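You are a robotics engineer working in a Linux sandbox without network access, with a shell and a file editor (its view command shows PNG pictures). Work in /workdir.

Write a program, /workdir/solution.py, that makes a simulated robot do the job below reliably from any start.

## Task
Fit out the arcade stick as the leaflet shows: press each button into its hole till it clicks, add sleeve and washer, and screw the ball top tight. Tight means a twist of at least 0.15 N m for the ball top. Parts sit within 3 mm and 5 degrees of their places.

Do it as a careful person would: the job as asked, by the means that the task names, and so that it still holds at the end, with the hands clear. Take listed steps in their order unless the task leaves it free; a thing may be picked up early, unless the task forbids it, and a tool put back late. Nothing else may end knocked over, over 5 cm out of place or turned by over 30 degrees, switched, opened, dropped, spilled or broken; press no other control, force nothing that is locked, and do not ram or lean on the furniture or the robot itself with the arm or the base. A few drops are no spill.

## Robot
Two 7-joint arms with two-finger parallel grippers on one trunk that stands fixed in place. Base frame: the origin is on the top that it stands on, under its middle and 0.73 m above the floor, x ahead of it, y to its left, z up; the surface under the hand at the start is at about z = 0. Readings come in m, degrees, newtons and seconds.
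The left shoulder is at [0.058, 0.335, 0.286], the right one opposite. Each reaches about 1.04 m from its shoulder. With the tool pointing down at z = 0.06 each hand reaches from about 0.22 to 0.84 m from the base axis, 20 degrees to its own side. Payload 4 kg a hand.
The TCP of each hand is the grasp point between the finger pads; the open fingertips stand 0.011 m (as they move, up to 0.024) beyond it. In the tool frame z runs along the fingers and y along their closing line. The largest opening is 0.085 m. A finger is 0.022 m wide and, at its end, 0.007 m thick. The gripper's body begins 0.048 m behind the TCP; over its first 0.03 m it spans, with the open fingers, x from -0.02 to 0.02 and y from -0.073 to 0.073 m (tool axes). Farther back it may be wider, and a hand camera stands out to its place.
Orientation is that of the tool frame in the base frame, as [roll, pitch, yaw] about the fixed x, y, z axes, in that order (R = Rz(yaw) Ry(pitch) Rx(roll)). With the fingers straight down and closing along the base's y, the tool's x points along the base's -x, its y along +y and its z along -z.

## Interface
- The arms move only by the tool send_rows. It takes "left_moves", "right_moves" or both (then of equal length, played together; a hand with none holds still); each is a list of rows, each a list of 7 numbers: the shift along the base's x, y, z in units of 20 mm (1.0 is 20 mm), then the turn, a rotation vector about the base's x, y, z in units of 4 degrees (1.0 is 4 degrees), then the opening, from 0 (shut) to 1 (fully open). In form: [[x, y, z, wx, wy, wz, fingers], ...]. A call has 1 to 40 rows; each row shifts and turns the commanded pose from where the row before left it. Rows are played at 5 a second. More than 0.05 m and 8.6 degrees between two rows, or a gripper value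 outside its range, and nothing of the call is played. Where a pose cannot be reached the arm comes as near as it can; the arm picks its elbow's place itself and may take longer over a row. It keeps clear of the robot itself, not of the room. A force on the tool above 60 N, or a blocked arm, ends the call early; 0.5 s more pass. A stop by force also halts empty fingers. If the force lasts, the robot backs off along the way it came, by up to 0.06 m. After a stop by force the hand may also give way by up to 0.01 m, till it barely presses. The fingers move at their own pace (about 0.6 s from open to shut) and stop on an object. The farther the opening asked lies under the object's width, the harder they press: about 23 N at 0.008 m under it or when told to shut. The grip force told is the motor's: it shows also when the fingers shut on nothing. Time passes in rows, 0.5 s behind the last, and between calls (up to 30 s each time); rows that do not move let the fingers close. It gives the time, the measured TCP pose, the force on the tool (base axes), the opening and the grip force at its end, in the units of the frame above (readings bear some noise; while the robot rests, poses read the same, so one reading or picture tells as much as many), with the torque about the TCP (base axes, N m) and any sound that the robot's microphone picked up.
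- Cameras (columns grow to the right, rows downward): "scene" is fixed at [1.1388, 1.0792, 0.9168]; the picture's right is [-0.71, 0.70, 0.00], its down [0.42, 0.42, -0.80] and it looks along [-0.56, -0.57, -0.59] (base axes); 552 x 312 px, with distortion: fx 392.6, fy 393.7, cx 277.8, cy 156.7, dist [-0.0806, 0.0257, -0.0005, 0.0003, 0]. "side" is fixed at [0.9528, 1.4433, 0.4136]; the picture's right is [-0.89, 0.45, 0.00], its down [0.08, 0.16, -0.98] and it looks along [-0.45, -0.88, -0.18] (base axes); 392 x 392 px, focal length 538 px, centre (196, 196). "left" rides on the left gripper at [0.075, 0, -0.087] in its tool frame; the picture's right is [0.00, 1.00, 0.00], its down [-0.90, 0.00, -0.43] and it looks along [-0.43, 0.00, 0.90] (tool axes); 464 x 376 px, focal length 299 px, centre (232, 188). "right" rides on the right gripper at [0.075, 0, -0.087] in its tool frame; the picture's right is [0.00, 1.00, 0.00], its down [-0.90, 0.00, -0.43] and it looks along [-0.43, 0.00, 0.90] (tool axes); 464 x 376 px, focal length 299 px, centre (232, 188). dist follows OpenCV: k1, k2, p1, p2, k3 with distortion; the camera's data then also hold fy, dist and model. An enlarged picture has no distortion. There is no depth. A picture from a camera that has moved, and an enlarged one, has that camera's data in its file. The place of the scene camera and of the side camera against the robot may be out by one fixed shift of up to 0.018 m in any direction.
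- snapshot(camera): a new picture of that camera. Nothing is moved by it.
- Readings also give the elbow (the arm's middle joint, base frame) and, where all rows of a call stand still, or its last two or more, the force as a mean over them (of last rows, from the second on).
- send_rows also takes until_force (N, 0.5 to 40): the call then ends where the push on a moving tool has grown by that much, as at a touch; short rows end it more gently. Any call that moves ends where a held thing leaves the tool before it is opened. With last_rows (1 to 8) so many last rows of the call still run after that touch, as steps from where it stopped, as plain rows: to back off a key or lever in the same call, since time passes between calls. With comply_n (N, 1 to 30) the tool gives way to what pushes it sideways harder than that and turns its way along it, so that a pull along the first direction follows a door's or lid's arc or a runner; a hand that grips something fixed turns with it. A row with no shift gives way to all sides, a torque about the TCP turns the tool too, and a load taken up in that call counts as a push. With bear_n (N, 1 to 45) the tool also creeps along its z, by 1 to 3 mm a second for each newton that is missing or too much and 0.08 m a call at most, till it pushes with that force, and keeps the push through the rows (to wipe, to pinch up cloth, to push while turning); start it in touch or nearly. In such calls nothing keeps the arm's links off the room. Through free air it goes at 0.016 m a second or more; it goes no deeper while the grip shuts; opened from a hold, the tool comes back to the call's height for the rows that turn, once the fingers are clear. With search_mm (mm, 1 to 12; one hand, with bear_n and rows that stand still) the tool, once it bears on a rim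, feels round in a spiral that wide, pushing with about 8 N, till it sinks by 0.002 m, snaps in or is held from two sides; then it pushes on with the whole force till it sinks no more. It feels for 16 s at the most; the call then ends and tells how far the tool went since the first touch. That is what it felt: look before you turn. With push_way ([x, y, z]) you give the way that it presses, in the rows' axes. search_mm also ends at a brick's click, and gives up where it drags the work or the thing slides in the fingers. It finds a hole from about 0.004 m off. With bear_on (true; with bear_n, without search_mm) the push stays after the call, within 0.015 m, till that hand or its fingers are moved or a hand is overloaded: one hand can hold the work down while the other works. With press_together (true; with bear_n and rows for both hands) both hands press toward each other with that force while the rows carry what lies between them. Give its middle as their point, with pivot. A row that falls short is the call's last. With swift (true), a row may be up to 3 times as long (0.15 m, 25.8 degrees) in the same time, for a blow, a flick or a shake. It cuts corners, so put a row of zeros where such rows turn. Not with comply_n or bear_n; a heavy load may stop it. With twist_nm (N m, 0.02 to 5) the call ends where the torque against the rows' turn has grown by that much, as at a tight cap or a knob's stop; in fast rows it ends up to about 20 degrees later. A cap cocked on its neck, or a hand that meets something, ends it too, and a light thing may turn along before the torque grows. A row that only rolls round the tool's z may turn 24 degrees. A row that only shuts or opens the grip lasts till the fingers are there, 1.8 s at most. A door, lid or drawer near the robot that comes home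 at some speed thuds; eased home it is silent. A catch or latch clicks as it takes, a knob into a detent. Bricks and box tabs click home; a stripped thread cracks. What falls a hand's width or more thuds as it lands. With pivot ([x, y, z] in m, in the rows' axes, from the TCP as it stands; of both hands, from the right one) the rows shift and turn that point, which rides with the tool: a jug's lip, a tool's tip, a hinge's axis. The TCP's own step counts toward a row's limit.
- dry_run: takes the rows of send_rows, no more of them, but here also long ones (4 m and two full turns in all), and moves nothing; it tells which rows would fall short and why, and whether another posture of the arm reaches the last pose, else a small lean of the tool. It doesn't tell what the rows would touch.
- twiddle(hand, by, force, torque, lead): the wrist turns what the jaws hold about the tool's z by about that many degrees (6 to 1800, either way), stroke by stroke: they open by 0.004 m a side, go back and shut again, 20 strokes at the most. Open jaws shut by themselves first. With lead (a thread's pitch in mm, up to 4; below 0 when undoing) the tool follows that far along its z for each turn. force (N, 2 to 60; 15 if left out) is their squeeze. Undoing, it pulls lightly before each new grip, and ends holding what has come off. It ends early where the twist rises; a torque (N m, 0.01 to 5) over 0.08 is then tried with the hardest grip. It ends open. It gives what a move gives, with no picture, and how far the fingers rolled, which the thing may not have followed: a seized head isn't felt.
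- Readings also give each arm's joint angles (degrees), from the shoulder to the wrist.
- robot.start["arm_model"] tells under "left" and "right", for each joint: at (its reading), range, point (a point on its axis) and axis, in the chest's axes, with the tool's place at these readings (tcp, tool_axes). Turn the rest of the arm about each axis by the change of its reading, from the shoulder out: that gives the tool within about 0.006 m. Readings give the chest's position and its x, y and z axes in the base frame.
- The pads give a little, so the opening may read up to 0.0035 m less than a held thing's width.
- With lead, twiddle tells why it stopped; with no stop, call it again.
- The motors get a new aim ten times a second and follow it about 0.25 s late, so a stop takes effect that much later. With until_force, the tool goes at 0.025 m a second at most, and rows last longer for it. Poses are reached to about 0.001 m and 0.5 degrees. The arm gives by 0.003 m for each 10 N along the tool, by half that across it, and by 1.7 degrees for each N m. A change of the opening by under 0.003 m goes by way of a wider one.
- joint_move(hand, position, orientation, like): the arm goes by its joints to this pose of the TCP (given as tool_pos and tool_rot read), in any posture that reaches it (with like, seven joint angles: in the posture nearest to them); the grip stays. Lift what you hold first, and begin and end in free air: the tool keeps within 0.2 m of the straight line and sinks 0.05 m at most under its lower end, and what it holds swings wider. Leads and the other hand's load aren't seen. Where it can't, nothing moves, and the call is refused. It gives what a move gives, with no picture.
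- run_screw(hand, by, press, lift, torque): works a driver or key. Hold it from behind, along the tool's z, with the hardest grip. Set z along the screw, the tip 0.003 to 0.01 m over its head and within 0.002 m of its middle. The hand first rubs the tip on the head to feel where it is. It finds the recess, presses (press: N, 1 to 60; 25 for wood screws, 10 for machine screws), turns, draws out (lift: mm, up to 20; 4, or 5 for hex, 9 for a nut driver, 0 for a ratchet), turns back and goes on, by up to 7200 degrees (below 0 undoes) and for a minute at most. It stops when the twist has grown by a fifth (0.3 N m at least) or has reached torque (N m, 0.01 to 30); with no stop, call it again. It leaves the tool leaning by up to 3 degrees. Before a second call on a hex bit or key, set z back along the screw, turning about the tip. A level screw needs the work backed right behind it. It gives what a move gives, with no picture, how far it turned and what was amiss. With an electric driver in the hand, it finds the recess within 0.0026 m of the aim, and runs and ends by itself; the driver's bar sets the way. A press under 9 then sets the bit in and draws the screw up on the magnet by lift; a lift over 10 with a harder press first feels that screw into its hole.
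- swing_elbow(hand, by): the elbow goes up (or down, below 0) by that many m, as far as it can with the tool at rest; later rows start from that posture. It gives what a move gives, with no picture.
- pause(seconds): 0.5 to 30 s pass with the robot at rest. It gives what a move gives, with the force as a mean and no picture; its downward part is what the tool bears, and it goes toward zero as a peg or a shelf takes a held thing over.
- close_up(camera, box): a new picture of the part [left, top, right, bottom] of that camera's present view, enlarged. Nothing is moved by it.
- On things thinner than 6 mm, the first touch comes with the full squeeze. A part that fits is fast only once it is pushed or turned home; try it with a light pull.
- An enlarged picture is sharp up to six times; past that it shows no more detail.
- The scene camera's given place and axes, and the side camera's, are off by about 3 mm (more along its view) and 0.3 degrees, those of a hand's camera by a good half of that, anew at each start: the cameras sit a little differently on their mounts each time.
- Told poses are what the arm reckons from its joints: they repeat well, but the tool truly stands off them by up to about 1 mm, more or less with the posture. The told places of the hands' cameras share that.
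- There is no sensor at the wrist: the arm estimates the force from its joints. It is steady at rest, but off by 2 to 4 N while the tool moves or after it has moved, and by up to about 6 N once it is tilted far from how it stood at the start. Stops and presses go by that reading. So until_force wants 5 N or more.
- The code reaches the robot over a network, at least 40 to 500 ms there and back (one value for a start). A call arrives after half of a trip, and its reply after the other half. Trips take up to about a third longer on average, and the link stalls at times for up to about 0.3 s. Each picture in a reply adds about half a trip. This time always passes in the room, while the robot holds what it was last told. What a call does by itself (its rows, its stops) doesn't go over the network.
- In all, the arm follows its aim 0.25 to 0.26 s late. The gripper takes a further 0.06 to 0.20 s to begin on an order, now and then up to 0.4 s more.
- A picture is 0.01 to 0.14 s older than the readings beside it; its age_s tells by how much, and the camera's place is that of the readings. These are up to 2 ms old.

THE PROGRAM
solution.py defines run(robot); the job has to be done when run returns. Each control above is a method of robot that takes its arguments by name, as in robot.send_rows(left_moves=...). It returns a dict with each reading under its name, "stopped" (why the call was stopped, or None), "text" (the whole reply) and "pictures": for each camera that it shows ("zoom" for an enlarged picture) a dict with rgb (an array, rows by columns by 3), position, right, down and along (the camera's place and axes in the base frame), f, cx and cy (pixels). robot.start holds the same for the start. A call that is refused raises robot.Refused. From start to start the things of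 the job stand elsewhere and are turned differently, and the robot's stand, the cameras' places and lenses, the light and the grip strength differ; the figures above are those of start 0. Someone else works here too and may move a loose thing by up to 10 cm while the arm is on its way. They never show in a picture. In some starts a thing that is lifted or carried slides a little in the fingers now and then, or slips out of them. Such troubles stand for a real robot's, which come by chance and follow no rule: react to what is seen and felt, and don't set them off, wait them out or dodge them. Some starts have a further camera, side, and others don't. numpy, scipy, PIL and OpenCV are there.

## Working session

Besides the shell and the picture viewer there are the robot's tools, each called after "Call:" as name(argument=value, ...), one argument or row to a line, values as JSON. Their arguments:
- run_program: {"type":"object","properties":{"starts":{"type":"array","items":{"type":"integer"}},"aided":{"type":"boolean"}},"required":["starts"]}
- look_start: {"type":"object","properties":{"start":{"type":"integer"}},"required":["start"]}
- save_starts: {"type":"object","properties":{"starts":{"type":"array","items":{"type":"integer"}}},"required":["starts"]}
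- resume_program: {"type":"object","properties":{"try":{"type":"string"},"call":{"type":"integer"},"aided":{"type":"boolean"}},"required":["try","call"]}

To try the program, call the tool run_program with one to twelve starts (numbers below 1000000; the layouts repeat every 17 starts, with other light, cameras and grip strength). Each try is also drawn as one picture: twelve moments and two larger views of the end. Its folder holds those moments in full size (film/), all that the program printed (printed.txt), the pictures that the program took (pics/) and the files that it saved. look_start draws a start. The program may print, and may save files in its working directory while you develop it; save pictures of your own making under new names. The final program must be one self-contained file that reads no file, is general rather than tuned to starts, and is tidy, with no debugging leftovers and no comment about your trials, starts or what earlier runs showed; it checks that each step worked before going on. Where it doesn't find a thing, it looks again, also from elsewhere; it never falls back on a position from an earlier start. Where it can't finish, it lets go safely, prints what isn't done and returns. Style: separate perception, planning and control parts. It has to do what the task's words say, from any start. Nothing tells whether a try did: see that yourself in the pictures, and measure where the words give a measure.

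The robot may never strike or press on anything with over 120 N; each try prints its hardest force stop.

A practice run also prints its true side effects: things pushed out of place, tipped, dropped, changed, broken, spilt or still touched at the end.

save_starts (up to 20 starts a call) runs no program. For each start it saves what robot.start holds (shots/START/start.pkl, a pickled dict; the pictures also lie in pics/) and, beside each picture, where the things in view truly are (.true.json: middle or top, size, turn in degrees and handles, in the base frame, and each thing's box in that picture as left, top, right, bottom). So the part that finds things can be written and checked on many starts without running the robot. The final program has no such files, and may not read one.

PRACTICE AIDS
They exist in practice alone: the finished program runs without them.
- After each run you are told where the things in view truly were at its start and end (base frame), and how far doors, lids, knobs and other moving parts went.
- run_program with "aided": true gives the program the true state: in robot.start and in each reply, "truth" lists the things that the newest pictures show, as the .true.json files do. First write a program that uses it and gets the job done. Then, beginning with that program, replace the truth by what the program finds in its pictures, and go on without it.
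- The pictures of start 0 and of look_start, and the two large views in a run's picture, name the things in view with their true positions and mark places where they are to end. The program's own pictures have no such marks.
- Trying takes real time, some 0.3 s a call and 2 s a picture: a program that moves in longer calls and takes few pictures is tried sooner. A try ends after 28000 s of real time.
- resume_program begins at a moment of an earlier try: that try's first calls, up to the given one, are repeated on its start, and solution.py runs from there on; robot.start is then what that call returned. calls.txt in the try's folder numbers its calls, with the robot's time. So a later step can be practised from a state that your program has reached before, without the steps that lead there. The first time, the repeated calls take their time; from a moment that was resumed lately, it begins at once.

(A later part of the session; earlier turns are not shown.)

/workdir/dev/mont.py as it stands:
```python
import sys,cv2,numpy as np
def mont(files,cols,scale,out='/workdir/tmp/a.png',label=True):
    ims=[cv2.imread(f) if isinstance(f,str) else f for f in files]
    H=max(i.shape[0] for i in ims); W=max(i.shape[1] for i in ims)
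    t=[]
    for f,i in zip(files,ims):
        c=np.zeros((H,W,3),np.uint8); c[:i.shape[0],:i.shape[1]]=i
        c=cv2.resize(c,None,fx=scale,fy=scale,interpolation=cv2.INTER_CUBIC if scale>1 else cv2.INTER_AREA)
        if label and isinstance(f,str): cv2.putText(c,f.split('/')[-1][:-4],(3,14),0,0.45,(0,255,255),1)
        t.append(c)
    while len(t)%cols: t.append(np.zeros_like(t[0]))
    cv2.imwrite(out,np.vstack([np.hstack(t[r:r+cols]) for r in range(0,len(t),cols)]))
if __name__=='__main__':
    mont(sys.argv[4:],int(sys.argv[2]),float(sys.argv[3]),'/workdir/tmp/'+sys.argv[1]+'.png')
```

```bash
cd /workdir && ls runs/005_start7/pics/*.png runs/007_start9/pics/*.png | tr '\n' ' ' | sed 's#runs/##g; s#/pics##g'; python3 dev/mont.py a 7 0.56 runs/005_start7/pics/*zoom*.png runs/007_start9/pics/*zoom*.png
```

```text
005_start7/000_left.png 005_start7/000_right.png 005_start7/000_scene.png 005_start7/000_side.png 005_start7/003_left.png 005_start7/004_zoom.png 005_start7/007_left.png 005_start7/008_zoom.png 005_start7/011_left.png 005_start7/012_zoom.png 005_start7/015_left.png 005_start7/016_zoom.png 005_start7/018_left.png 005_start7/020_zoom.png 005_start7/021_zoom.png 005_start7/024_zoom.png 005_start7/025_zoom.png 005_start7/027_zoom.png 005_start7/030_zoom.png 005_start7/032_zoom.png 005_start7/033_left.png 005_start7/035_zoom.png 005_start7/037_left.png 005_start7/039_zoom.png 005_start7/040_left.png 005_start7/043_zoom.png 005_start7/044_left.png 005_start7/046_zoom.png 005_start7/047_left.png 005_start7/054_right.png 005_start7/055_zoom.png 005_start7/059_right.png 005_start7/060_zoom.png 005_start7/066_right.png 005_start7/067_zoom.png 007_start9/000_left.png 007_start9/000_right.png 007_start9/000_scene.png 007_start9/000_side.png 007_start9/003_left.png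 007_start9/006_left.png 007_start9/010_zoom.png 007_start9/012_zoom.png 007_start9/015_zoom.png 007_start9/021_zoom.png 007_start9/024_zoom.png 007_start9/027_zoom.png 007_start9/031_zoom.png 007_start9/037_zoom.png 007_start9/040_zoom.png 007_start9/043_zoom.png 007_start9/047_zoom.png 007_start9/055_zoom.png 007_start9/056_zoom.png 007_start9/058_zoom.png 007_start9/061_zoom.png 007_start9/064_zoom.png 
```

View /workdir/tmp/a.png

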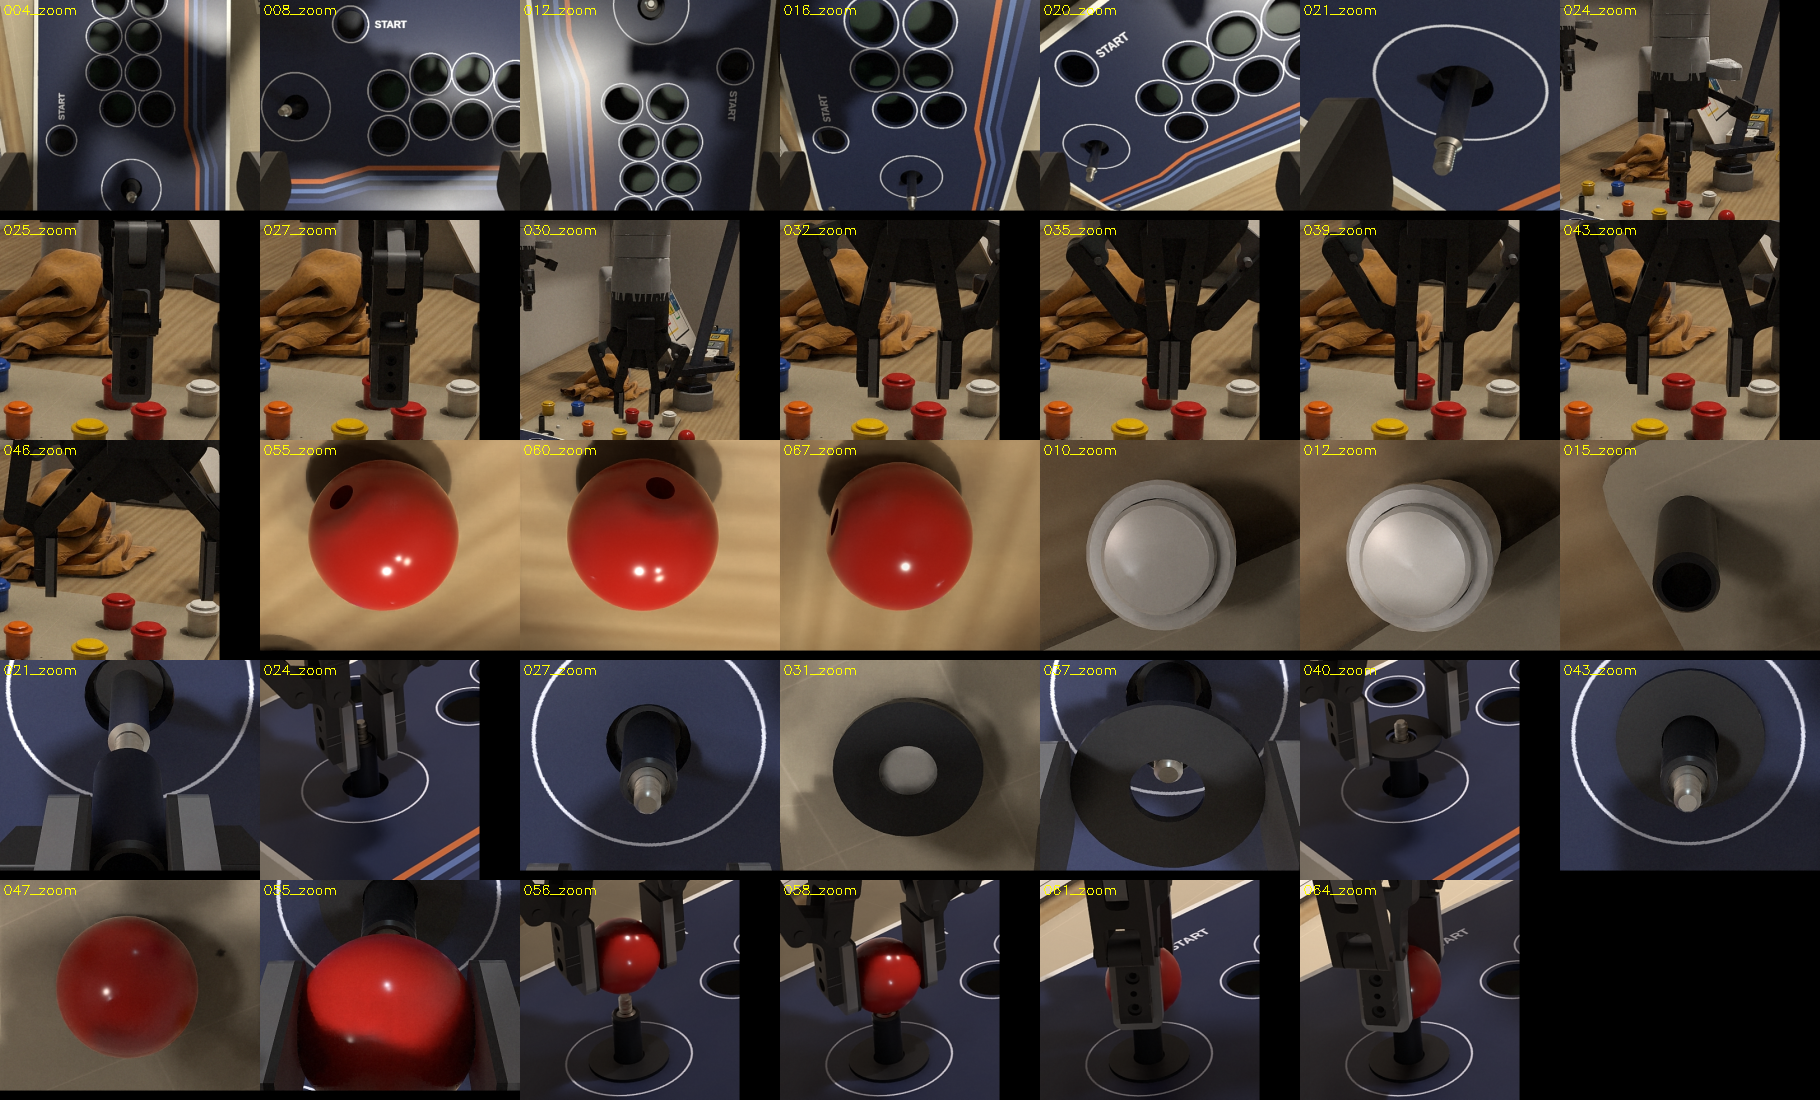

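```bash
cd /workdir && ls -la . src dev tmp runs && wc -l src/*.py dev/*.py && cat dev/build.sh && cat src/10_common.py src/20_view.py
```

```text
.:
total 100
drwxr-xr-x  9 agent agent  4096 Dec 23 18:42 .
drwxr-xr-x 22 root  root   4096 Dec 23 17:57 ..
drwxr-xr-x  2 agent agent  4096 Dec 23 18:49 dev
drwxr-xr-x  2 agent agent  4096 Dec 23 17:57 pics
drwxr-xr-x 15 agent agent  4096 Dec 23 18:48 runs
drwxr-xr-x 19 agent agent  4096 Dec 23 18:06 shots
-rw-r--r--  1 agent agent 62240 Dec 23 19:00 solution.py
drwxr-xr-x  2 agent agent  4096 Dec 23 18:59 src
drwxr-xr-x  3 agent agent  4096 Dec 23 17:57 start0
drwxr-xr-x  2 agent agent  4096 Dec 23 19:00 tmp

dev:
total 72
drwxr-xr-x 2 agent agent 4096 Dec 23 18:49 .
drwxr-xr-x 9 agent agent 4096 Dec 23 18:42 ..
-rw-r--r-- 1 agent agent 4817 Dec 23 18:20 base0.py
-rw-r--r-- 1 agent agent 5569 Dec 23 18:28 base1.py
-rwxr-xr-x 1 agent agent   57 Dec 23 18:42 build.sh
-rw-r--r-- 1 agent agent 1231 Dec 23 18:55 data.py
-rw-r--r-- 1 agent agent 1136 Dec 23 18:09 e1.py
-rw-r--r-- 1 agent agent 1203 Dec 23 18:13 e2.py
-rw-r--r-- 1 agent agent 1988 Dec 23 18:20 e3.py
-rw-r--r-- 1 agent agent 2993 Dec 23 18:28 e4.py
-rw-r--r-- 1 agent agent 2035 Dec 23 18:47 e5.py
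-rw-r--r-- 1 agent agent 1589 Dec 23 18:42 fake.py
-rw-r--r-- 1 agent agent 3291 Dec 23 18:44 hooks.py
-rw-r--r-- 1 agent agent 1154 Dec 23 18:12 kin0.py
-rw-r--r-- 1 agent agent  824 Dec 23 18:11 mont.py
-rw-r--r-- 1 agent agent 1024 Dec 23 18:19 util.py

runs:
total 60
drwxr-xr-x 15 agent agent 4096 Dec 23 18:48 .
drwxr-xr-x  9 agent agent 4096 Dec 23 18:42 ..
drwxr-xr-x  4 agent agent 4096 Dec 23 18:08 002_start7
drwxr-xr-x  4 agent agent 4096 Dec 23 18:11 003_start7
drwxr-xr-x  4 agent agent 4096 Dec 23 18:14 004_start7
drwxr-xr-x  4 agent agent 4096 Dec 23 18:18 005_start7
drwxr-xr-x  4 agent agent 4096 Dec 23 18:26 006_start7
drwxr-xr-x  4 agent agent 4096 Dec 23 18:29 007_start4
drwxr-xr-x  4 agent agent 4096 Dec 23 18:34 007_start9
drwxr-xr-x  4 agent agent 4096 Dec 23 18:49 009_start17
drwxr-xr-x  4 agent agent 4096 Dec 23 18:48 009_start18
drwxr-xr-x  4 agent agent 4096 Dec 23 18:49 009_start22
drwxr-xr-x  4 agent agent 4096 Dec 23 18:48 009_start27
drwxr-xr-x  4 agent agent 4096 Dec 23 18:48 009_start28
drwxr-xr-x  4 agent agent 4096 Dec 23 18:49 009_start31

src:
total 80
drwxr-xr-x 2 agent agent  4096 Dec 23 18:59 .
drwxr-xr-x 9 agent agent  4096 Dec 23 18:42 ..
-rw-r--r-- 1 agent agent  8805 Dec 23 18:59 10_common.py
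-rw-r--r-- 1 agent agent  4161 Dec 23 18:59 20_view.py
-rw-r--r-- 1 agent agent  6351 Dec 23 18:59 22_edges.py
-rw-r--r-- 1 agent agent  6115 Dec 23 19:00 24_parts.py
-rw-r--r-- 1 agent agent  6082 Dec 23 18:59 26_scene.py
-rw-r--r-- 1 agent agent 18897 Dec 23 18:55 30_planning.py
-rw-r--r-- 1 agent agent  6503 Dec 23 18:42 40_control.py

tmp:
total 6956
drwxr-xr-x 2 agent agent    4096 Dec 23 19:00 .
drwxr-xr-x 9 agent agent    4096 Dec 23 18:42 ..
-rw-r--r-- 1 agent agent 2559463 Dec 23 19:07 a.png
-rw-r--r-- 1 agent agent 4486268 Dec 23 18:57 b.png
-rw-r--r-- 1 agent agent    1078 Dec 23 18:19 cal7.npz
-rw-r--r-- 1 agent agent   11552 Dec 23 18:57 fits.pkl
-rw-r--r-- 1 agent agent    4550 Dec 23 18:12 k.py
-rw-r--r-- 1 agent agent     555 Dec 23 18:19 m1.py
-rw-r--r-- 1 agent agent    2876 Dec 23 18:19 m2.py
-rw-r--r-- 1 agent agent    2729 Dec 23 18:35 m3.py
-rw-r--r-- 1 agent agent    1286 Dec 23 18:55 p1.py
-rw-r--r-- 1 agent agent    2476 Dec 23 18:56 p2.py
-rw-r--r-- 1 agent agent    2145 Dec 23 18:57 p3.py
-rw-r--r-- 1 agent agent    1212 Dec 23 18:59 p4.py
-rw-r--r-- 1 agent agent    1542 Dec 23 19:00 p5.py
-rw-r--r-- 1 agent agent    1050 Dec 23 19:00 p6.py
-rw-r--r-- 1 agent agent     272 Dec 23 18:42 t1.py
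  222 src/10_common.py
   92 src/20_view.py
  116 src/22_edges.py
  112 src/24_parts.py
  109 src/26_scene.py
  367 src/30_planning.py
  145 src/40_control.py
   77 dev/base0.py
   85 dev/base1.py
   22 dev/data.py
   23 dev/e1.py
   29 dev/e2.py
   43 dev/e3.py
   56 dev/e4.py
   34 dev/e5.py
   26 dev/fake.py
   48 dev/hooks.py
   23 dev/kin0.py
   14 dev/mont.py
   20 dev/util.py
 1663 total
#!/bin/bash
cd /workdir; cat src/*.py "$@" > solution.py
"""Fit out the arcade stick: nine snap-in buttons, shaft sleeve, dust washer and ball top.

The file has five parts: what the things look like, perception, planning, control and the job.
Lengths are in metres, and angles in radians unless a name or a comment says degrees.
"""
from dataclasses import dataclass, field
from functools import cached_property

import cv2
import numpy as np
from scipy import ndimage
from scipy.optimize import least_squares
from scipy.sparse.csgraph import dijkstra
from scipy.spatial.transform import Rotation

# ======================================================================================
# Geometry and the things of the job
# ======================================================================================

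UP = np.array([0.0, 0.0, 1.0])


def unit(v):
    v = np.asarray(v, float)
    return v / np.maximum(np.linalg.norm(v, axis=-1, keepdims=True), 1e-12)


def length(v):
    return np.linalg.norm(v, axis=-1)


def turn(rotvec):
    """Rotation matrices from rotation vectors."""
    return Rotation.from_rotvec(rotvec).as_matrix()


def rotvec_of(matrix):
    return Rotation.from_matrix(matrix).as_rotvec()


def angle_between(a, b):
    """In degrees."""
    return np.degrees(np.arccos(np.clip(np.sum(unit(a) * unit(b), -1), -1, 1)))


def frame_about(axis):
    """A rotation whose third column is the axis."""
    z = unit(axis)
    x = unit(np.cross([0.0, 1.0, 0.0] if abs(z[2]) > 0.7 else UP, z))
    return np.column_stack([x, np.cross(z, x), z])


def align(a, b):
    """The shortest rotation that takes direction a to direction b."""
    normal = np.cross(a, b)
    if length(normal) < 1e-9:
        normal = frame_about(a)[:, 0]
    return turn(unit(normal) * np.radians(angle_between(a, b)))


def direction(azimuth, tilt):
    """Unit vector that leans from the vertical by tilt toward azimuth (both in degrees)."""
    a, t = np.radians(azimuth), np.radians(tilt)
    return np.array([np.cos(a) * np.sin(t), np.sin(a) * np.sin(t), np.cos(t)])


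@dataclass(frozen=True, eq=False)
class Pose:
    """A frame: its origin p and its axes R (columns)."""
    p: np.ndarray
    R: np.ndarray

    def to_world(self, points):
        return self.p + np.asarray(points) @ self.R.T

    def to_local(self, points):
        return (np.asarray(points) - self.p) @ self.R

    def shifted(self, by):
        return Pose(self.p + by, self.R)


class Shape:
    """A solid of revolution, given in mm. Heights run along its axis from the point where it is gripped."""

    def __init__(self, profile, rims, bite, lying_tilt, max_lean):
        self.profile = np.array(profile) / 1000             # corners (radius, height) from the bottom up
        self.rims = np.reshape(rims, (-1, 2)) / 1000        # the circles that show as edges
        self.bite = bite / 1000                             # how far the fingertips reach past the grip point
        self.lying_tilt = lying_tilt                        # degrees from upright when it lies on its side
        self.max_lean = max_lean                            # degrees that the tool may lean while fitting it
        self.radius = self.profile[:, 0].max()
        self.bottom, self.top = self.profile[[0, -1], 1]
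        self.walls = [(a, b) for a, b in zip(self.profile, self.profile[1:]) if b[1] > a[1]]


def button_shape(flange):
    body, plunger = flange - 2.1, flange - 4.1
    foot = [(body - 2, -25.5), (body, -22.7)]
    collar = [(body, -1.5), (flange, -1.5), (flange, 1.4), (flange - 0.9, 2.3), (plunger + 0.3, 2.3)]
    cap = [(plunger, 5.1), (plunger - 1.1, 5.9)]
    return Shape(foot + collar + [(plunger, 2.3)] + cap, rims=foot + collar + cap, bite=4.5, lying_tilt=86, max_lean=30)


BIG_BUTTON, START_BUTTON = button_shape(16.5), button_shape(13.5)
SLEEVE = Shape([(6.4, -25), (6.4, 6.2), (5.7, 7)], rims=[(4.75, -25), (6.4, -25), (6.4, 6.2), (5.7, 7), (4.75, 7)],
               bite=6, lying_tilt=90, max_lean=50)
WASHER = Shape([(19, -1), (19, 1)], rims=[(19, -1), (19, 1), (7.2, 1)], bite=3.5, lying_tilt=0, max_lean=20)
BALL = Shape([(17, -16), (17, 17)], rims=[], bite=9, lying_tilt=90, max_lean=0)
SHAPES = dict(red=BIG_BUTTON, yellow=BIG_BUTTON, green=BIG_BUTTON, blue=BIG_BUTTON, white=BIG_BUTTON,
              start=START_BUTTON, sleeve=SLEEVE, washer=WASHER, ball=BALL)

MAT_THICKNESS = 0.006
CASE_HALF = np.array([0.145, 0.098])
CASE_HEIGHT = 0.052
PANEL_HEIGHT = MAT_THICKNESS + CASE_HEIGHT
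STUD_TOP = 0.035    # over the panel

# The printed rings on the panel (x, y, radius), in the case's frame, which has z = 0 on the panel.
RINGS = np.array([[-82, 0, 29.6], [-34, 70, 15.05],
                  [-2, 14, 17.75], [34, 28, 17.75], [70, 28, 17.75], [106, 22, 17.75],
                  [-2, -25, 17.75], [34, -11, 17.75], [70, -11, 17.75], [106, -17, 17.75]]) / 1000
STICK = 0

# The leaflet's steps in order: the kind of part, its ring, and the height of its grip point when home.
STEPS = (("start", 1, 0.002),
         ("red", 2, 0.002), ("yellow", 3, 0.002), ("green", 4, 0.002), ("blue", 5, 0.002),
         ("white", 6, 0.002), ("blue", 7, 0.002), ("red", 8, 0.002), ("yellow", 9, 0.002),
         ("sleeve", STICK, 0.019), ("washer", STICK, 0.001), ("ball", STICK, 0.043))

# The leaflet's frame lies in the middle of its lower edge, x along that edge and y toward the wall.
LEAFLET_HALF_WIDTH = 0.21
LEAFLET_TOP = np.array([0.0, 0.159, 0.265])
# Its drawings: left, right, bottom and top in mm from the lower left corner, and how dark each is.
LEAFLET_DRAWINGS = ((34, 116, 192, 241, 1), (153, 272, 179, 215, 0.6), (300, 387, 192, 241, 0.5),
                    (32, 118, 103, 152, 0.5), (176, 274, 90, 147, 0.6), (310, 410, 90, 147, 0.6),
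                    (39, 135, 6, 49, 0.6), (149, 253, 15, 78, 1), (290, 389, 5, 72, 1))


@dataclass(eq=False)
class Part:
    kind: str
    centre: np.ndarray      # the grip point
    axis: np.ndarray
    score: float = 0.0      # the share of its edges that were found in the picture
    evidence: float = 0.0   # mm of edge found, less a charge for those looked for

    @property
    def shape(self):
        return SHAPES[self.kind]

    @cached_property
    def frame(self):
        return Pose(self.centre, frame_about(self.axis))

    @property
    def middle(self):
        return self.centre + self.axis * (self.shape.bottom + self.shape.top) / 2

    @property
    def tilt(self):
        return angle_between(self.axis, UP)

    @property
    def lowest(self):
        """Height of its lowest point."""
        if self.shape is BALL:
            return self.centre[2] - BALL.radius
        side = np.hypot(*self.axis[:2])
        return self.centre[2] + min(h * self.axis[2] - r * side for r, h in self.shape.profile)

    def in_frame(self, pose):
        return Part(self.kind, pose.to_local(self.centre), self.axis @ pose.R, self.score)

    def out_of_frame(self, pose):
        return Part(self.kind, pose.to_world(self.centre), pose.R @ self.axis, self.score)


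@dataclass
class World:
    """What is known about the table. Perception fills it in and planning reads it."""
    case: Pose = None
    leaflet: Pose = None
    loose: list = field(default_factory=list)       # parts, in the base frame
    fitted: list = field(default_factory=list)      # parts, in the case's frame
    cloth: np.ndarray = field(default_factory=lambda: np.zeros((0, 2)))     # spots covered by cloth
    level: np.ndarray = field(default_factory=lambda: np.zeros((0, 2)))     # spots seen to be bare

    def home(self, step):
        """Where the part of this step belongs."""
        kind, ring, height = step
        return Part(kind, np.array([*RINGS[ring, :2], height]), UP).out_of_frame(self.case)

    def over_case(self, points, border=0.0):
        if self.case is None:
            return np.zeros(np.shape(points)[:-1], bool)
        return (np.abs(self.case.to_local(points)[..., :2]) < CASE_HALF + border).all(-1)


# The gripper, in the tool frame.
FULL_GAP = 0.0852
FINGER_HALF_WIDTH = 0.011
CAMERA_PLACE = np.array([0.075, 0.0, -0.087])
CAMERA_AXES = np.array([[0.0, 1.0, 0.0], [-0.9021, 0.0, -0.4316], [-0.4316, 0.0, 0.9021]])


def tip_reach(gap):
    """How far the fingertips stand beyond the TCP; the fingers swing on parallel links."""
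    return np.sqrt(0.05715 ** 2 - (gap / 2 - 0.0049) ** 2) - 0.03274


def finger_boxes(gap):
    """Lower and upper corners of boxes that make up the two fingers."""
    y, z, w = gap / 2, tip_reach(gap), FINGER_HALF_WIDTH
    one = np.array([[[-w, y, z - 0.038], [w, y + 0.007, z]],
                    [[-w, y + 0.007, z - 0.04], [w, y + 0.0135, z - 0.006]],
                    [[-0.019, max(y - 0.012, 0), z - 0.075], [0.019, y + 0.032, z - 0.04]]])
    other = one.copy()
    other[:, :, 1] = -one[:, ::-1, 1]
    return np.concatenate([one, other])


# ======================================================================================
# Perception
# ======================================================================================

class View:
    """A picture with its camera. For a hand's camera, tool and gap tell where the fingers are."""

    def __init__(self, picture, mount=np.zeros(6), tool=None, gap=None):
        self.picture, self.tool, self.gap = picture, tool, gap
        self.rgb = np.asarray(picture["rgb"], np.float32)
        self.focal = np.array([picture["f"], picture.get("fy", picture["f"])])
        self.centre = np.array([picture["cx"], picture["cy"]]) - 0.5
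        self.distortion = picture.get("dist")
        self.size = np.array(self.rgb.shape[1::-1])
        self.remount(mount)

    def remount(self, mount):
        """Corrects the told place of the camera by a shift and a turn in its own axes."""
        told = np.array([self.picture[k] for k in ("right", "down", "along")])
        self.eye = self.picture["position"] + mount[:3] @ told
        self.axes = turn(mount[3:]) @ told

    def depth(self, points):
        return (points - self.eye) @ self.axes[2]

    def project(self, points):
        x = (np.asarray(points) - self.eye) @ self.axes.T
        flat = x[..., :2] / np.maximum(x[..., 2:], 1e-3)
        if self.distortion is not None:
            r2 = np.minimum(np.sum(flat ** 2, -1, keepdims=True), 1.5)
            flat = flat * (1 + self.distortion[0] * r2 + self.distortion[1] * r2 ** 2)
        return self.centre + self.focal * flat

    def rays(self, pixels):
        flat = (np.asarray(pixels) - self.centre) / self.focal
        return self.axes[2] + flat @ self.axes[:2]

    def on_plane(self, pixels, point, normal=UP):
        rays = self.rays(pixels)
        return self.eye + rays * (((point - self.eye) @ normal) / (rays @ normal))[..., None]

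    def inside(self, pixels, border=1.0):
        return ((pixels >= border) & (pixels <= self.size - 1 - border)).all(-1)

    def behind_fingers(self, points, pad=0.0):
        if self.tool is None:
            return np.zeros(np.shape(points)[:-1], bool)
        eye = self.tool.to_local(self.eye)
        way = self.tool.to_local(points) - eye + 1e-9
        hidden = np.zeros(way.shape[:-1], bool)
        for low, high in finger_boxes(self.gap):
            a, b = (low - pad - eye) / way, (high + pad - eye) / way
            hidden |= np.minimum(a, b).max(-1) < np.minimum(np.maximum(a, b).min(-1), 1)
        return hidden

    def sees(self, points, pad=0.0):
        return (self.depth(points) > 0.03) & self.inside(self.project(points)) & ~self.behind_fingers(points, pad)

    @cached_property
    def pixels(self):
        return np.stack(np.meshgrid(np.arange(self.size[0]), np.arange(self.size[1])), -1)

    @cached_property
    def open_pixels(self):
        """1 where the fingers leave the view free, else 0."""
        hidden = self.behind_fingers(self.eye + 0.3 * self.rays(self.pixels[2::4, 2::4]), 0.003)
        return cv2.resize((~hidden).astype(np.float32), tuple(self.size), interpolation=cv2.INTER_NEAREST)

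    def read(self, image, points):
        """Values of an image of this view where the points show; 0 where they don't."""
        pixels = self.project(points)
        return sample(image * self.open_pixels, pixels) * (self.inside(pixels) & (self.depth(points) > 0.05))

    @cached_property
    def slopes(self):
        return colour_slopes(self.rgb, 1.0)

    @cached_property
    def grain(self):
        """The slope that noise and texture reach."""
        return 0.004 + 1.5 * np.median(length(np.concatenate(self.slopes, 2)))


def sample(image, pixels):
    """Values of an image at pixel places given as an array of shape (..., 2)."""
    flat = np.asarray(pixels, np.float32).reshape(-1, 2)
    count = len(flat)
    flat = np.resize(flat, (count // 1024 + 1, 1024, 2)) if count else np.zeros((1, 1024, 2), np.float32)
    values = cv2.remap(image, flat[..., 0], flat[..., 1], cv2.INTER_LINEAR, borderMode=cv2.BORDER_REPLICATE)
    return values.reshape((-1,) + image.shape[2:])[:count].reshape(np.shape(pixels)[:-1] + image.shape[2:])
```

```bash
cd /workdir && cat src/22_edges.py src/24_parts.py
```

```text
def circle(centre, axis, radius, spacing):
    """Points on a circle, and its tangents there."""
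    angles = np.linspace(0, 2 * np.pi, max(12, int(2 * np.pi * radius / spacing)), endpoint=False)
    out = np.column_stack([np.cos(angles), np.sin(angles)]) @ frame_about(axis)[:, :2].T
    return centre + radius * out, np.cross(axis, out)


def behind_part(points, eye, part, shrink=0.0001):
    """Which points the part hides from the eye."""
    if part.shape is BALL:
        return segment_distance(part.centre, points, eye) < BALL.radius - shrink
    start, way = part.frame.to_local(points), (eye - points) @ part.frame.R + 1e-9
    nearest = -np.sum(start[:, :2] * way[:, :2], 1) / np.sum(way[:, :2] ** 2, 1)
    hidden = np.zeros(len(points), bool)
    for a, b in part.shape.walls:
        ends = np.sort((np.array([a[1] + 2e-5, b[1] - 2e-5]) - start[:, 2:]) / way[:, 2:])
        t = np.clip(nearest, np.maximum(ends[:, 0], 0), ends[:, 1])
        hidden |= (t >= 0) & (t < 1) & (length(start[:, :2] + t[:, None] * way[:, :2]) < min(a[0], b[0]) - shrink)
    return hidden


def outline(part, view, spacing):
    """Points and tangents of the edges of a part that the view can see."""
    to_eye = view.eye - part.centre
    if part.shape is BALL:
        share = BALL.radius / length(to_eye)
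        pieces = [circle(part.centre + to_eye * share ** 2, unit(to_eye), BALL.radius * np.sqrt(1 - share ** 2), spacing)]
    else:
        pieces = [circle(part.centre + h * part.axis, part.axis, r, spacing) for r, h in part.shape.rims]
        across = to_eye - part.axis * (to_eye @ part.axis)
        for (r, low), (other_r, high) in part.shape.walls:
            if r == other_r and high - low > 0.002 and length(across) > 3 * r:
                foreshortened = (high - low) * length(across) / length(to_eye)
                heights = np.linspace(low, high, int(foreshortened / spacing) + 2)[1:-1, None]
                share = r / length(across)
                for side in (-1, 1):
                    out = share * unit(across) + side * np.sqrt(1 - share ** 2) * np.cross(part.axis, unit(across))
                    pieces.append((part.centre + r * out + heights * part.axis, np.tile(part.axis, (len(heights), 1))))
    points, tangents = (np.concatenate(x) for x in zip(*pieces))
    seen = ~behind_part(points, view.eye, part) & view.sees(points, 0.001)
    return points[seen], tangents[seen]


def colour_slopes(rgb, blur):
    """Slopes along x and y of the three colours, on a scale on which shade makes little difference."""
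    image = cv2.GaussianBlur(np.log(rgb + 14), (0, 0), blur)
    grey = image.mean(2, keepdims=True)
    image = grey + 2 * (image - grey)
    return [cv2.Sobel(image, -1, *order, scale=1 / 8) for order in ((1, 0), (0, 1))]


def across_edges(view, points, tangents, offsets):
    """For each point on a curve: the direction across the curve, and the pixels at these offsets along it."""
    normals = unit(np.cross(points - view.eye, tangents))
    return normals, view.project(points[:, None] + offsets[:, None] * normals[:, None])


def shown_length(view, points, tangents):
    return length(np.cross(unit(points - view.eye), tangents))


def nearest_peaks(strength, offsets, floor):
    """For each row of strengths: the offset of the peak that best fits, and how far to trust it."""
    left, middle, right = strength[:, :-2], strength[:, 1:-1], strength[:, 2:]
    trust = np.where((middle > left) & (middle >= right), middle ** 2 / (middle ** 2 + floor ** 2), 0)
    merit = trust * np.abs(middle) ** 0.25 * np.exp(-1.5 * (offsets[1:-1] / offsets[-1]) ** 2)
    best = np.arange(len(strength)), merit.argmax(1)
    left, middle, right = left[best], middle[best], right[best]
    fraction = np.clip(0.5 * (right - left) / np.maximum(2 * middle - left - right, 1e-9), -0.5, 0.5)
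    return offsets[1:-1][best[1]] + fraction * (offsets[1] - offsets[0]), trust[best] * (middle > 0)


def robust_step(jacobian, misses, trust, scale, prior, drift):
    """A least-squares step that heeds large misses little and keeps the sum of steps near zero."""
    step = np.zeros(len(prior))
    for _ in range(4):
        weights = trust / (1 + ((misses - jacobian @ step) / scale) ** 2) / (3 * scale) ** 2
        normal = (jacobian.T * weights) @ jacobian + np.diag(prior ** -2.0)
        step = np.linalg.solve(normal, jacobian.T @ (weights * misses) - drift / prior ** 2)
    return step


def edge_misses(view, points, tangents, width):
    """How far the nearest colour edge lies from each point of a curve."""
    offsets = np.linspace(-width, width, 25)
    normals, pixels = across_edges(view, points, tangents, offsets)
    way = unit(pixels[:, -1] - pixels[:, 0])[:, None, None]
    gx, gy = (sample(slope, pixels) for slope in view.slopes)
    across, along = (np.sum(g ** 2, -1) for g in (gx * way[..., 0] + gy * way[..., 1],
                                                   gy * way[..., 0] - gx * way[..., 1]))
    misses, trust = nearest_peaks(np.sqrt(np.maximum(across - 3 * along, 0)), offsets, view.grain)
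    return normals, misses, trust


def refine_part(views, part, widths=(1.6, 1.2, 0.8, 0.6, 0.4), slack=0.006, tilt_slack=0.15):
    """Moves a part till its edges lie on those in the pictures. Widths are search ranges in mm."""
    drift, prior = np.zeros(6), np.repeat([slack, tilt_slack], 3)
    for width in np.array(widths) / 1000:
        rows = []
        for view in views:
            points, tangents = outline(part, view, 0.001)
            if len(points) > 20:
                normals, misses, trust = edge_misses(view, points, tangents, width)
                rows.append(np.column_stack([normals, np.cross(points - part.centre, normals), misses, trust,
                                             shown_length(view, points, tangents)]))
        if not rows:
            return Part(part.kind, part.centre, part.axis)
        rows = np.concatenate(rows)
        step = robust_step(rows[:, :6], rows[:, 6], rows[:, 7] * rows[:, 8], width / 3, prior, drift)
        drift += step
        part = Part(part.kind, part.centre + step[:3], turn(step[3:]) @ part.axis)
    hits = rows[:, 7] * np.exp(-((rows[:, 6] - rows[:, :6] @ step) / 0.00025) ** 2)
    part.score, part.evidence = np.average(hits, weights=rows[:, 8]), (hits - 0.3) @ rows[:, 8] / len(views)
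    return part


HUES = dict(red=(-14, 12, 0.5), ball=(-14, 12, 0.5), start=(13, 27, 0.68), yellow=(35, 66, 0.55),
            green=(100, 170, 0.25), blue=(195, 255, 0.25), cloth=(24, 35, 0.63))    # from, to, least saturation


def colour_map(view, kind, pixel):
    """How well each pixel has the colour of a kind, from 0 to 1; pixel is the width of a pixel."""
    def hsv(rgb):
        return cv2.split(cv2.cvtColor(np.asarray(rgb, np.float32) + 3, cv2.COLOR_RGB2HSV))

    def ramp(value, zero, one):
        return np.clip((value - zero) / (one - zero), 0, 1)

    hue, saturation, value = hsv(cv2.GaussianBlur(view.rgb, (0, 0), 0.7))
    if kind in HUES:
        low, high, least = HUES[kind]
        return ((hue - low) % 360 < high - low) * ramp(saturation, least - 0.06, least + 0.06)
    small = cv2.resize(view.rgb, None, fx=pixel / 0.003, fy=pixel / 0.003, interpolation=cv2.INTER_AREA)
    around = cv2.medianBlur(np.pad(small.astype(np.uint8), ((11, 11), (11, 11), (0, 0)), "reflect"), 23)
    _, usual_saturation, usual_value = hsv(cv2.resize(around[11:-11, 11:-11], tuple(view.size)))
    if kind == "white":
        return ramp(saturation / (usual_saturation + 0.01), 0.85, 0.6) * ramp(value / usual_value, 0.55, 0.9)
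    return ramp(value / usual_value, 0.7, 0.3) * ramp(saturation - usual_saturation, 0.35, 0.0)


def spot_parts(view, kind, height):
    """Places at about this height where the picture has a blob of the kind's colour, the best first."""
    pixel = view.depth(view.on_plane(view.centre, height * UP)) / view.focal[0]
    if not 0 < pixel < 0.004:
        return []
    colour, size = colour_map(view, kind, pixel), 0.5 * SHAPES[kind].radius / pixel
    blobs = cv2.GaussianBlur(colour * view.open_pixels, (0, 0), size)
    peaks = np.argwhere((blobs == ndimage.maximum_filter(blobs, int(3 * size))) & (blobs > 0.2))[:, ::-1]
    ring = circle(np.zeros(3), UP, 0.03, 0.015)[0][:, :2] / pixel
    around = np.sort(sample(cv2.GaussianBlur(colour, (0, 0), size), peaks[:, None] + ring), 1)[:, -5:].mean(1)
    strength = sample(blobs, peaks) - around
    order = [k for k in np.argsort(-strength) if strength[k] > 0.17 and view.inside(peaks[k], 0.012 / pixel)]
    return [p for p in view.on_plane(peaks[order], height * UP) if 0.1 < view.depth(p) < 0.7]


def resting_guesses(view, kind, near, floor):
    """The ways in which a part may rest on the floor: upright, leaning on an edge, lying or on its head."""
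    shape, axes = SHAPES[kind], [UP]
    if shape is not BALL:
        axes += [direction(azimuth, 17) for azimuth in range(0, 360, 30)]
    if shape not in (BALL, WASHER):
        axes += [direction(azimuth, shape.lying_tilt) for azimuth in range(0, 360, 8)] + [-UP]
    guesses = []
    for axis in axes:
        part = Part(kind, np.zeros(3), axis)
        middle = view.on_plane(view.project(near), (floor + part.middle[2] - part.lowest) * UP)
        guesses.append(Part(kind, middle - part.middle, axis))
    return guesses


def search_part(view, guesses, reach, colour):
    """Slides each guess across the picture by up to reach; gives those that fit best, the best first."""
    pixel = view.depth(guesses[0].middle) / view.focal[0]
    shrink = min(1.0, pixel / 0.0005)
    rgb, colour = (cv2.resize(x, None, fx=shrink, fy=shrink, interpolation=cv2.INTER_AREA) for x in (view.rgb, colour))
    gx, gy = colour_slopes(rgb, 0.7)
    slope = gx + 1j * gy
    edges = ndimage.gaussian_filter(np.sum(slope ** 2, 2) / (np.sum(np.abs(slope) ** 2, 2) + 0.04 ** 2), 1.0)
    half = int(reach * shrink / pixel)

    def patches(image, pixels):
        u, v = np.clip((pixels + 0.5) * shrink, 0, np.array(image.shape[::-1]) - 1).astype(int).T
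        return np.lib.stride_tricks.sliding_window_view(np.pad(image, half), (2 * half + 1,) * 2)[v, u]

    found = []
    for guess in guesses:
        points, tangents = outline(guess, view, 0.002)
        if len(points) < 12:
            continue
        pixels = across_edges(view, points, tangents, np.array([0, 0.001]))[1]
        weights = shown_length(view, points, tangents)
        wanted = weights * (unit(pixels[:, 1] - pixels[:, 0]) @ [1, -1j]) ** 2
        match = np.tensordot(wanted, patches(edges, pixels[:, 0]), 1).real / np.sqrt(weights.sum())
        match += 2 * patches(colour, view.project(0.85 * points[::5] + 0.15 * guess.middle)).mean(0)
        row, column = np.unravel_index(match.argmax(), match.shape)
        there = view.project(guess.centre) + (np.array([column, row]) - half) / shrink
        found.append((match.max(), Part(guess.kind, view.on_plane(there, guess.centre, view.axes[2]), guess.axis)))
    return [part for _, part in sorted(found, key=lambda pair: -pair[0])]


def colour_share(view, part, colour):
    """How much of a part's face in the picture has its colour."""
    points = outline(part, view, 0.002)[0]
    if len(points) < 12:
        return 0.0
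    face = np.zeros(colour.shape, np.uint8)
    cv2.fillConvexPoly(face, cv2.convexHull(view.project(points).astype(np.int32)), 1)
    return np.average(colour, weights=face * view.open_pixels + 1e-9)


def match_part(view, guesses, reach):
    """The part near one of the guesses that the picture bears out best, or None."""
    colour = colour_map(view, guesses[0].kind, view.depth(guesses[0].middle) / view.focal[0])
    ranked = search_part(view, guesses, reach, colour)
    tries = [p for p in ranked if p.tilt < 45][:3] + [p for p in ranked if p.tilt >= 45][:4]
    tries += [p for p in ranked if p.tilt < 1 and p not in tries]
    parts = [refine_part([view], p) for p in tries]
    parts = [p for p in parts if p.score > 0.48 and colour_share(view, p, colour) > 0.25]
    return max(parts, key=lambda p: p.evidence, default=None)


def identify_part(view, kind, near, floor):
    """The part that a close-up shows at a blob of the kind's colour, or None."""
    kinds = next((pair for pair in (("red", "ball"), ("sleeve", "washer")) if kind in pair), (kind,))
    parts = [match_part(view, resting_guesses(view, k, near, floor), 0.016) for k in kinds]
    return max(filter(None, parts), key=lambda p: p.evidence, default=None)
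```

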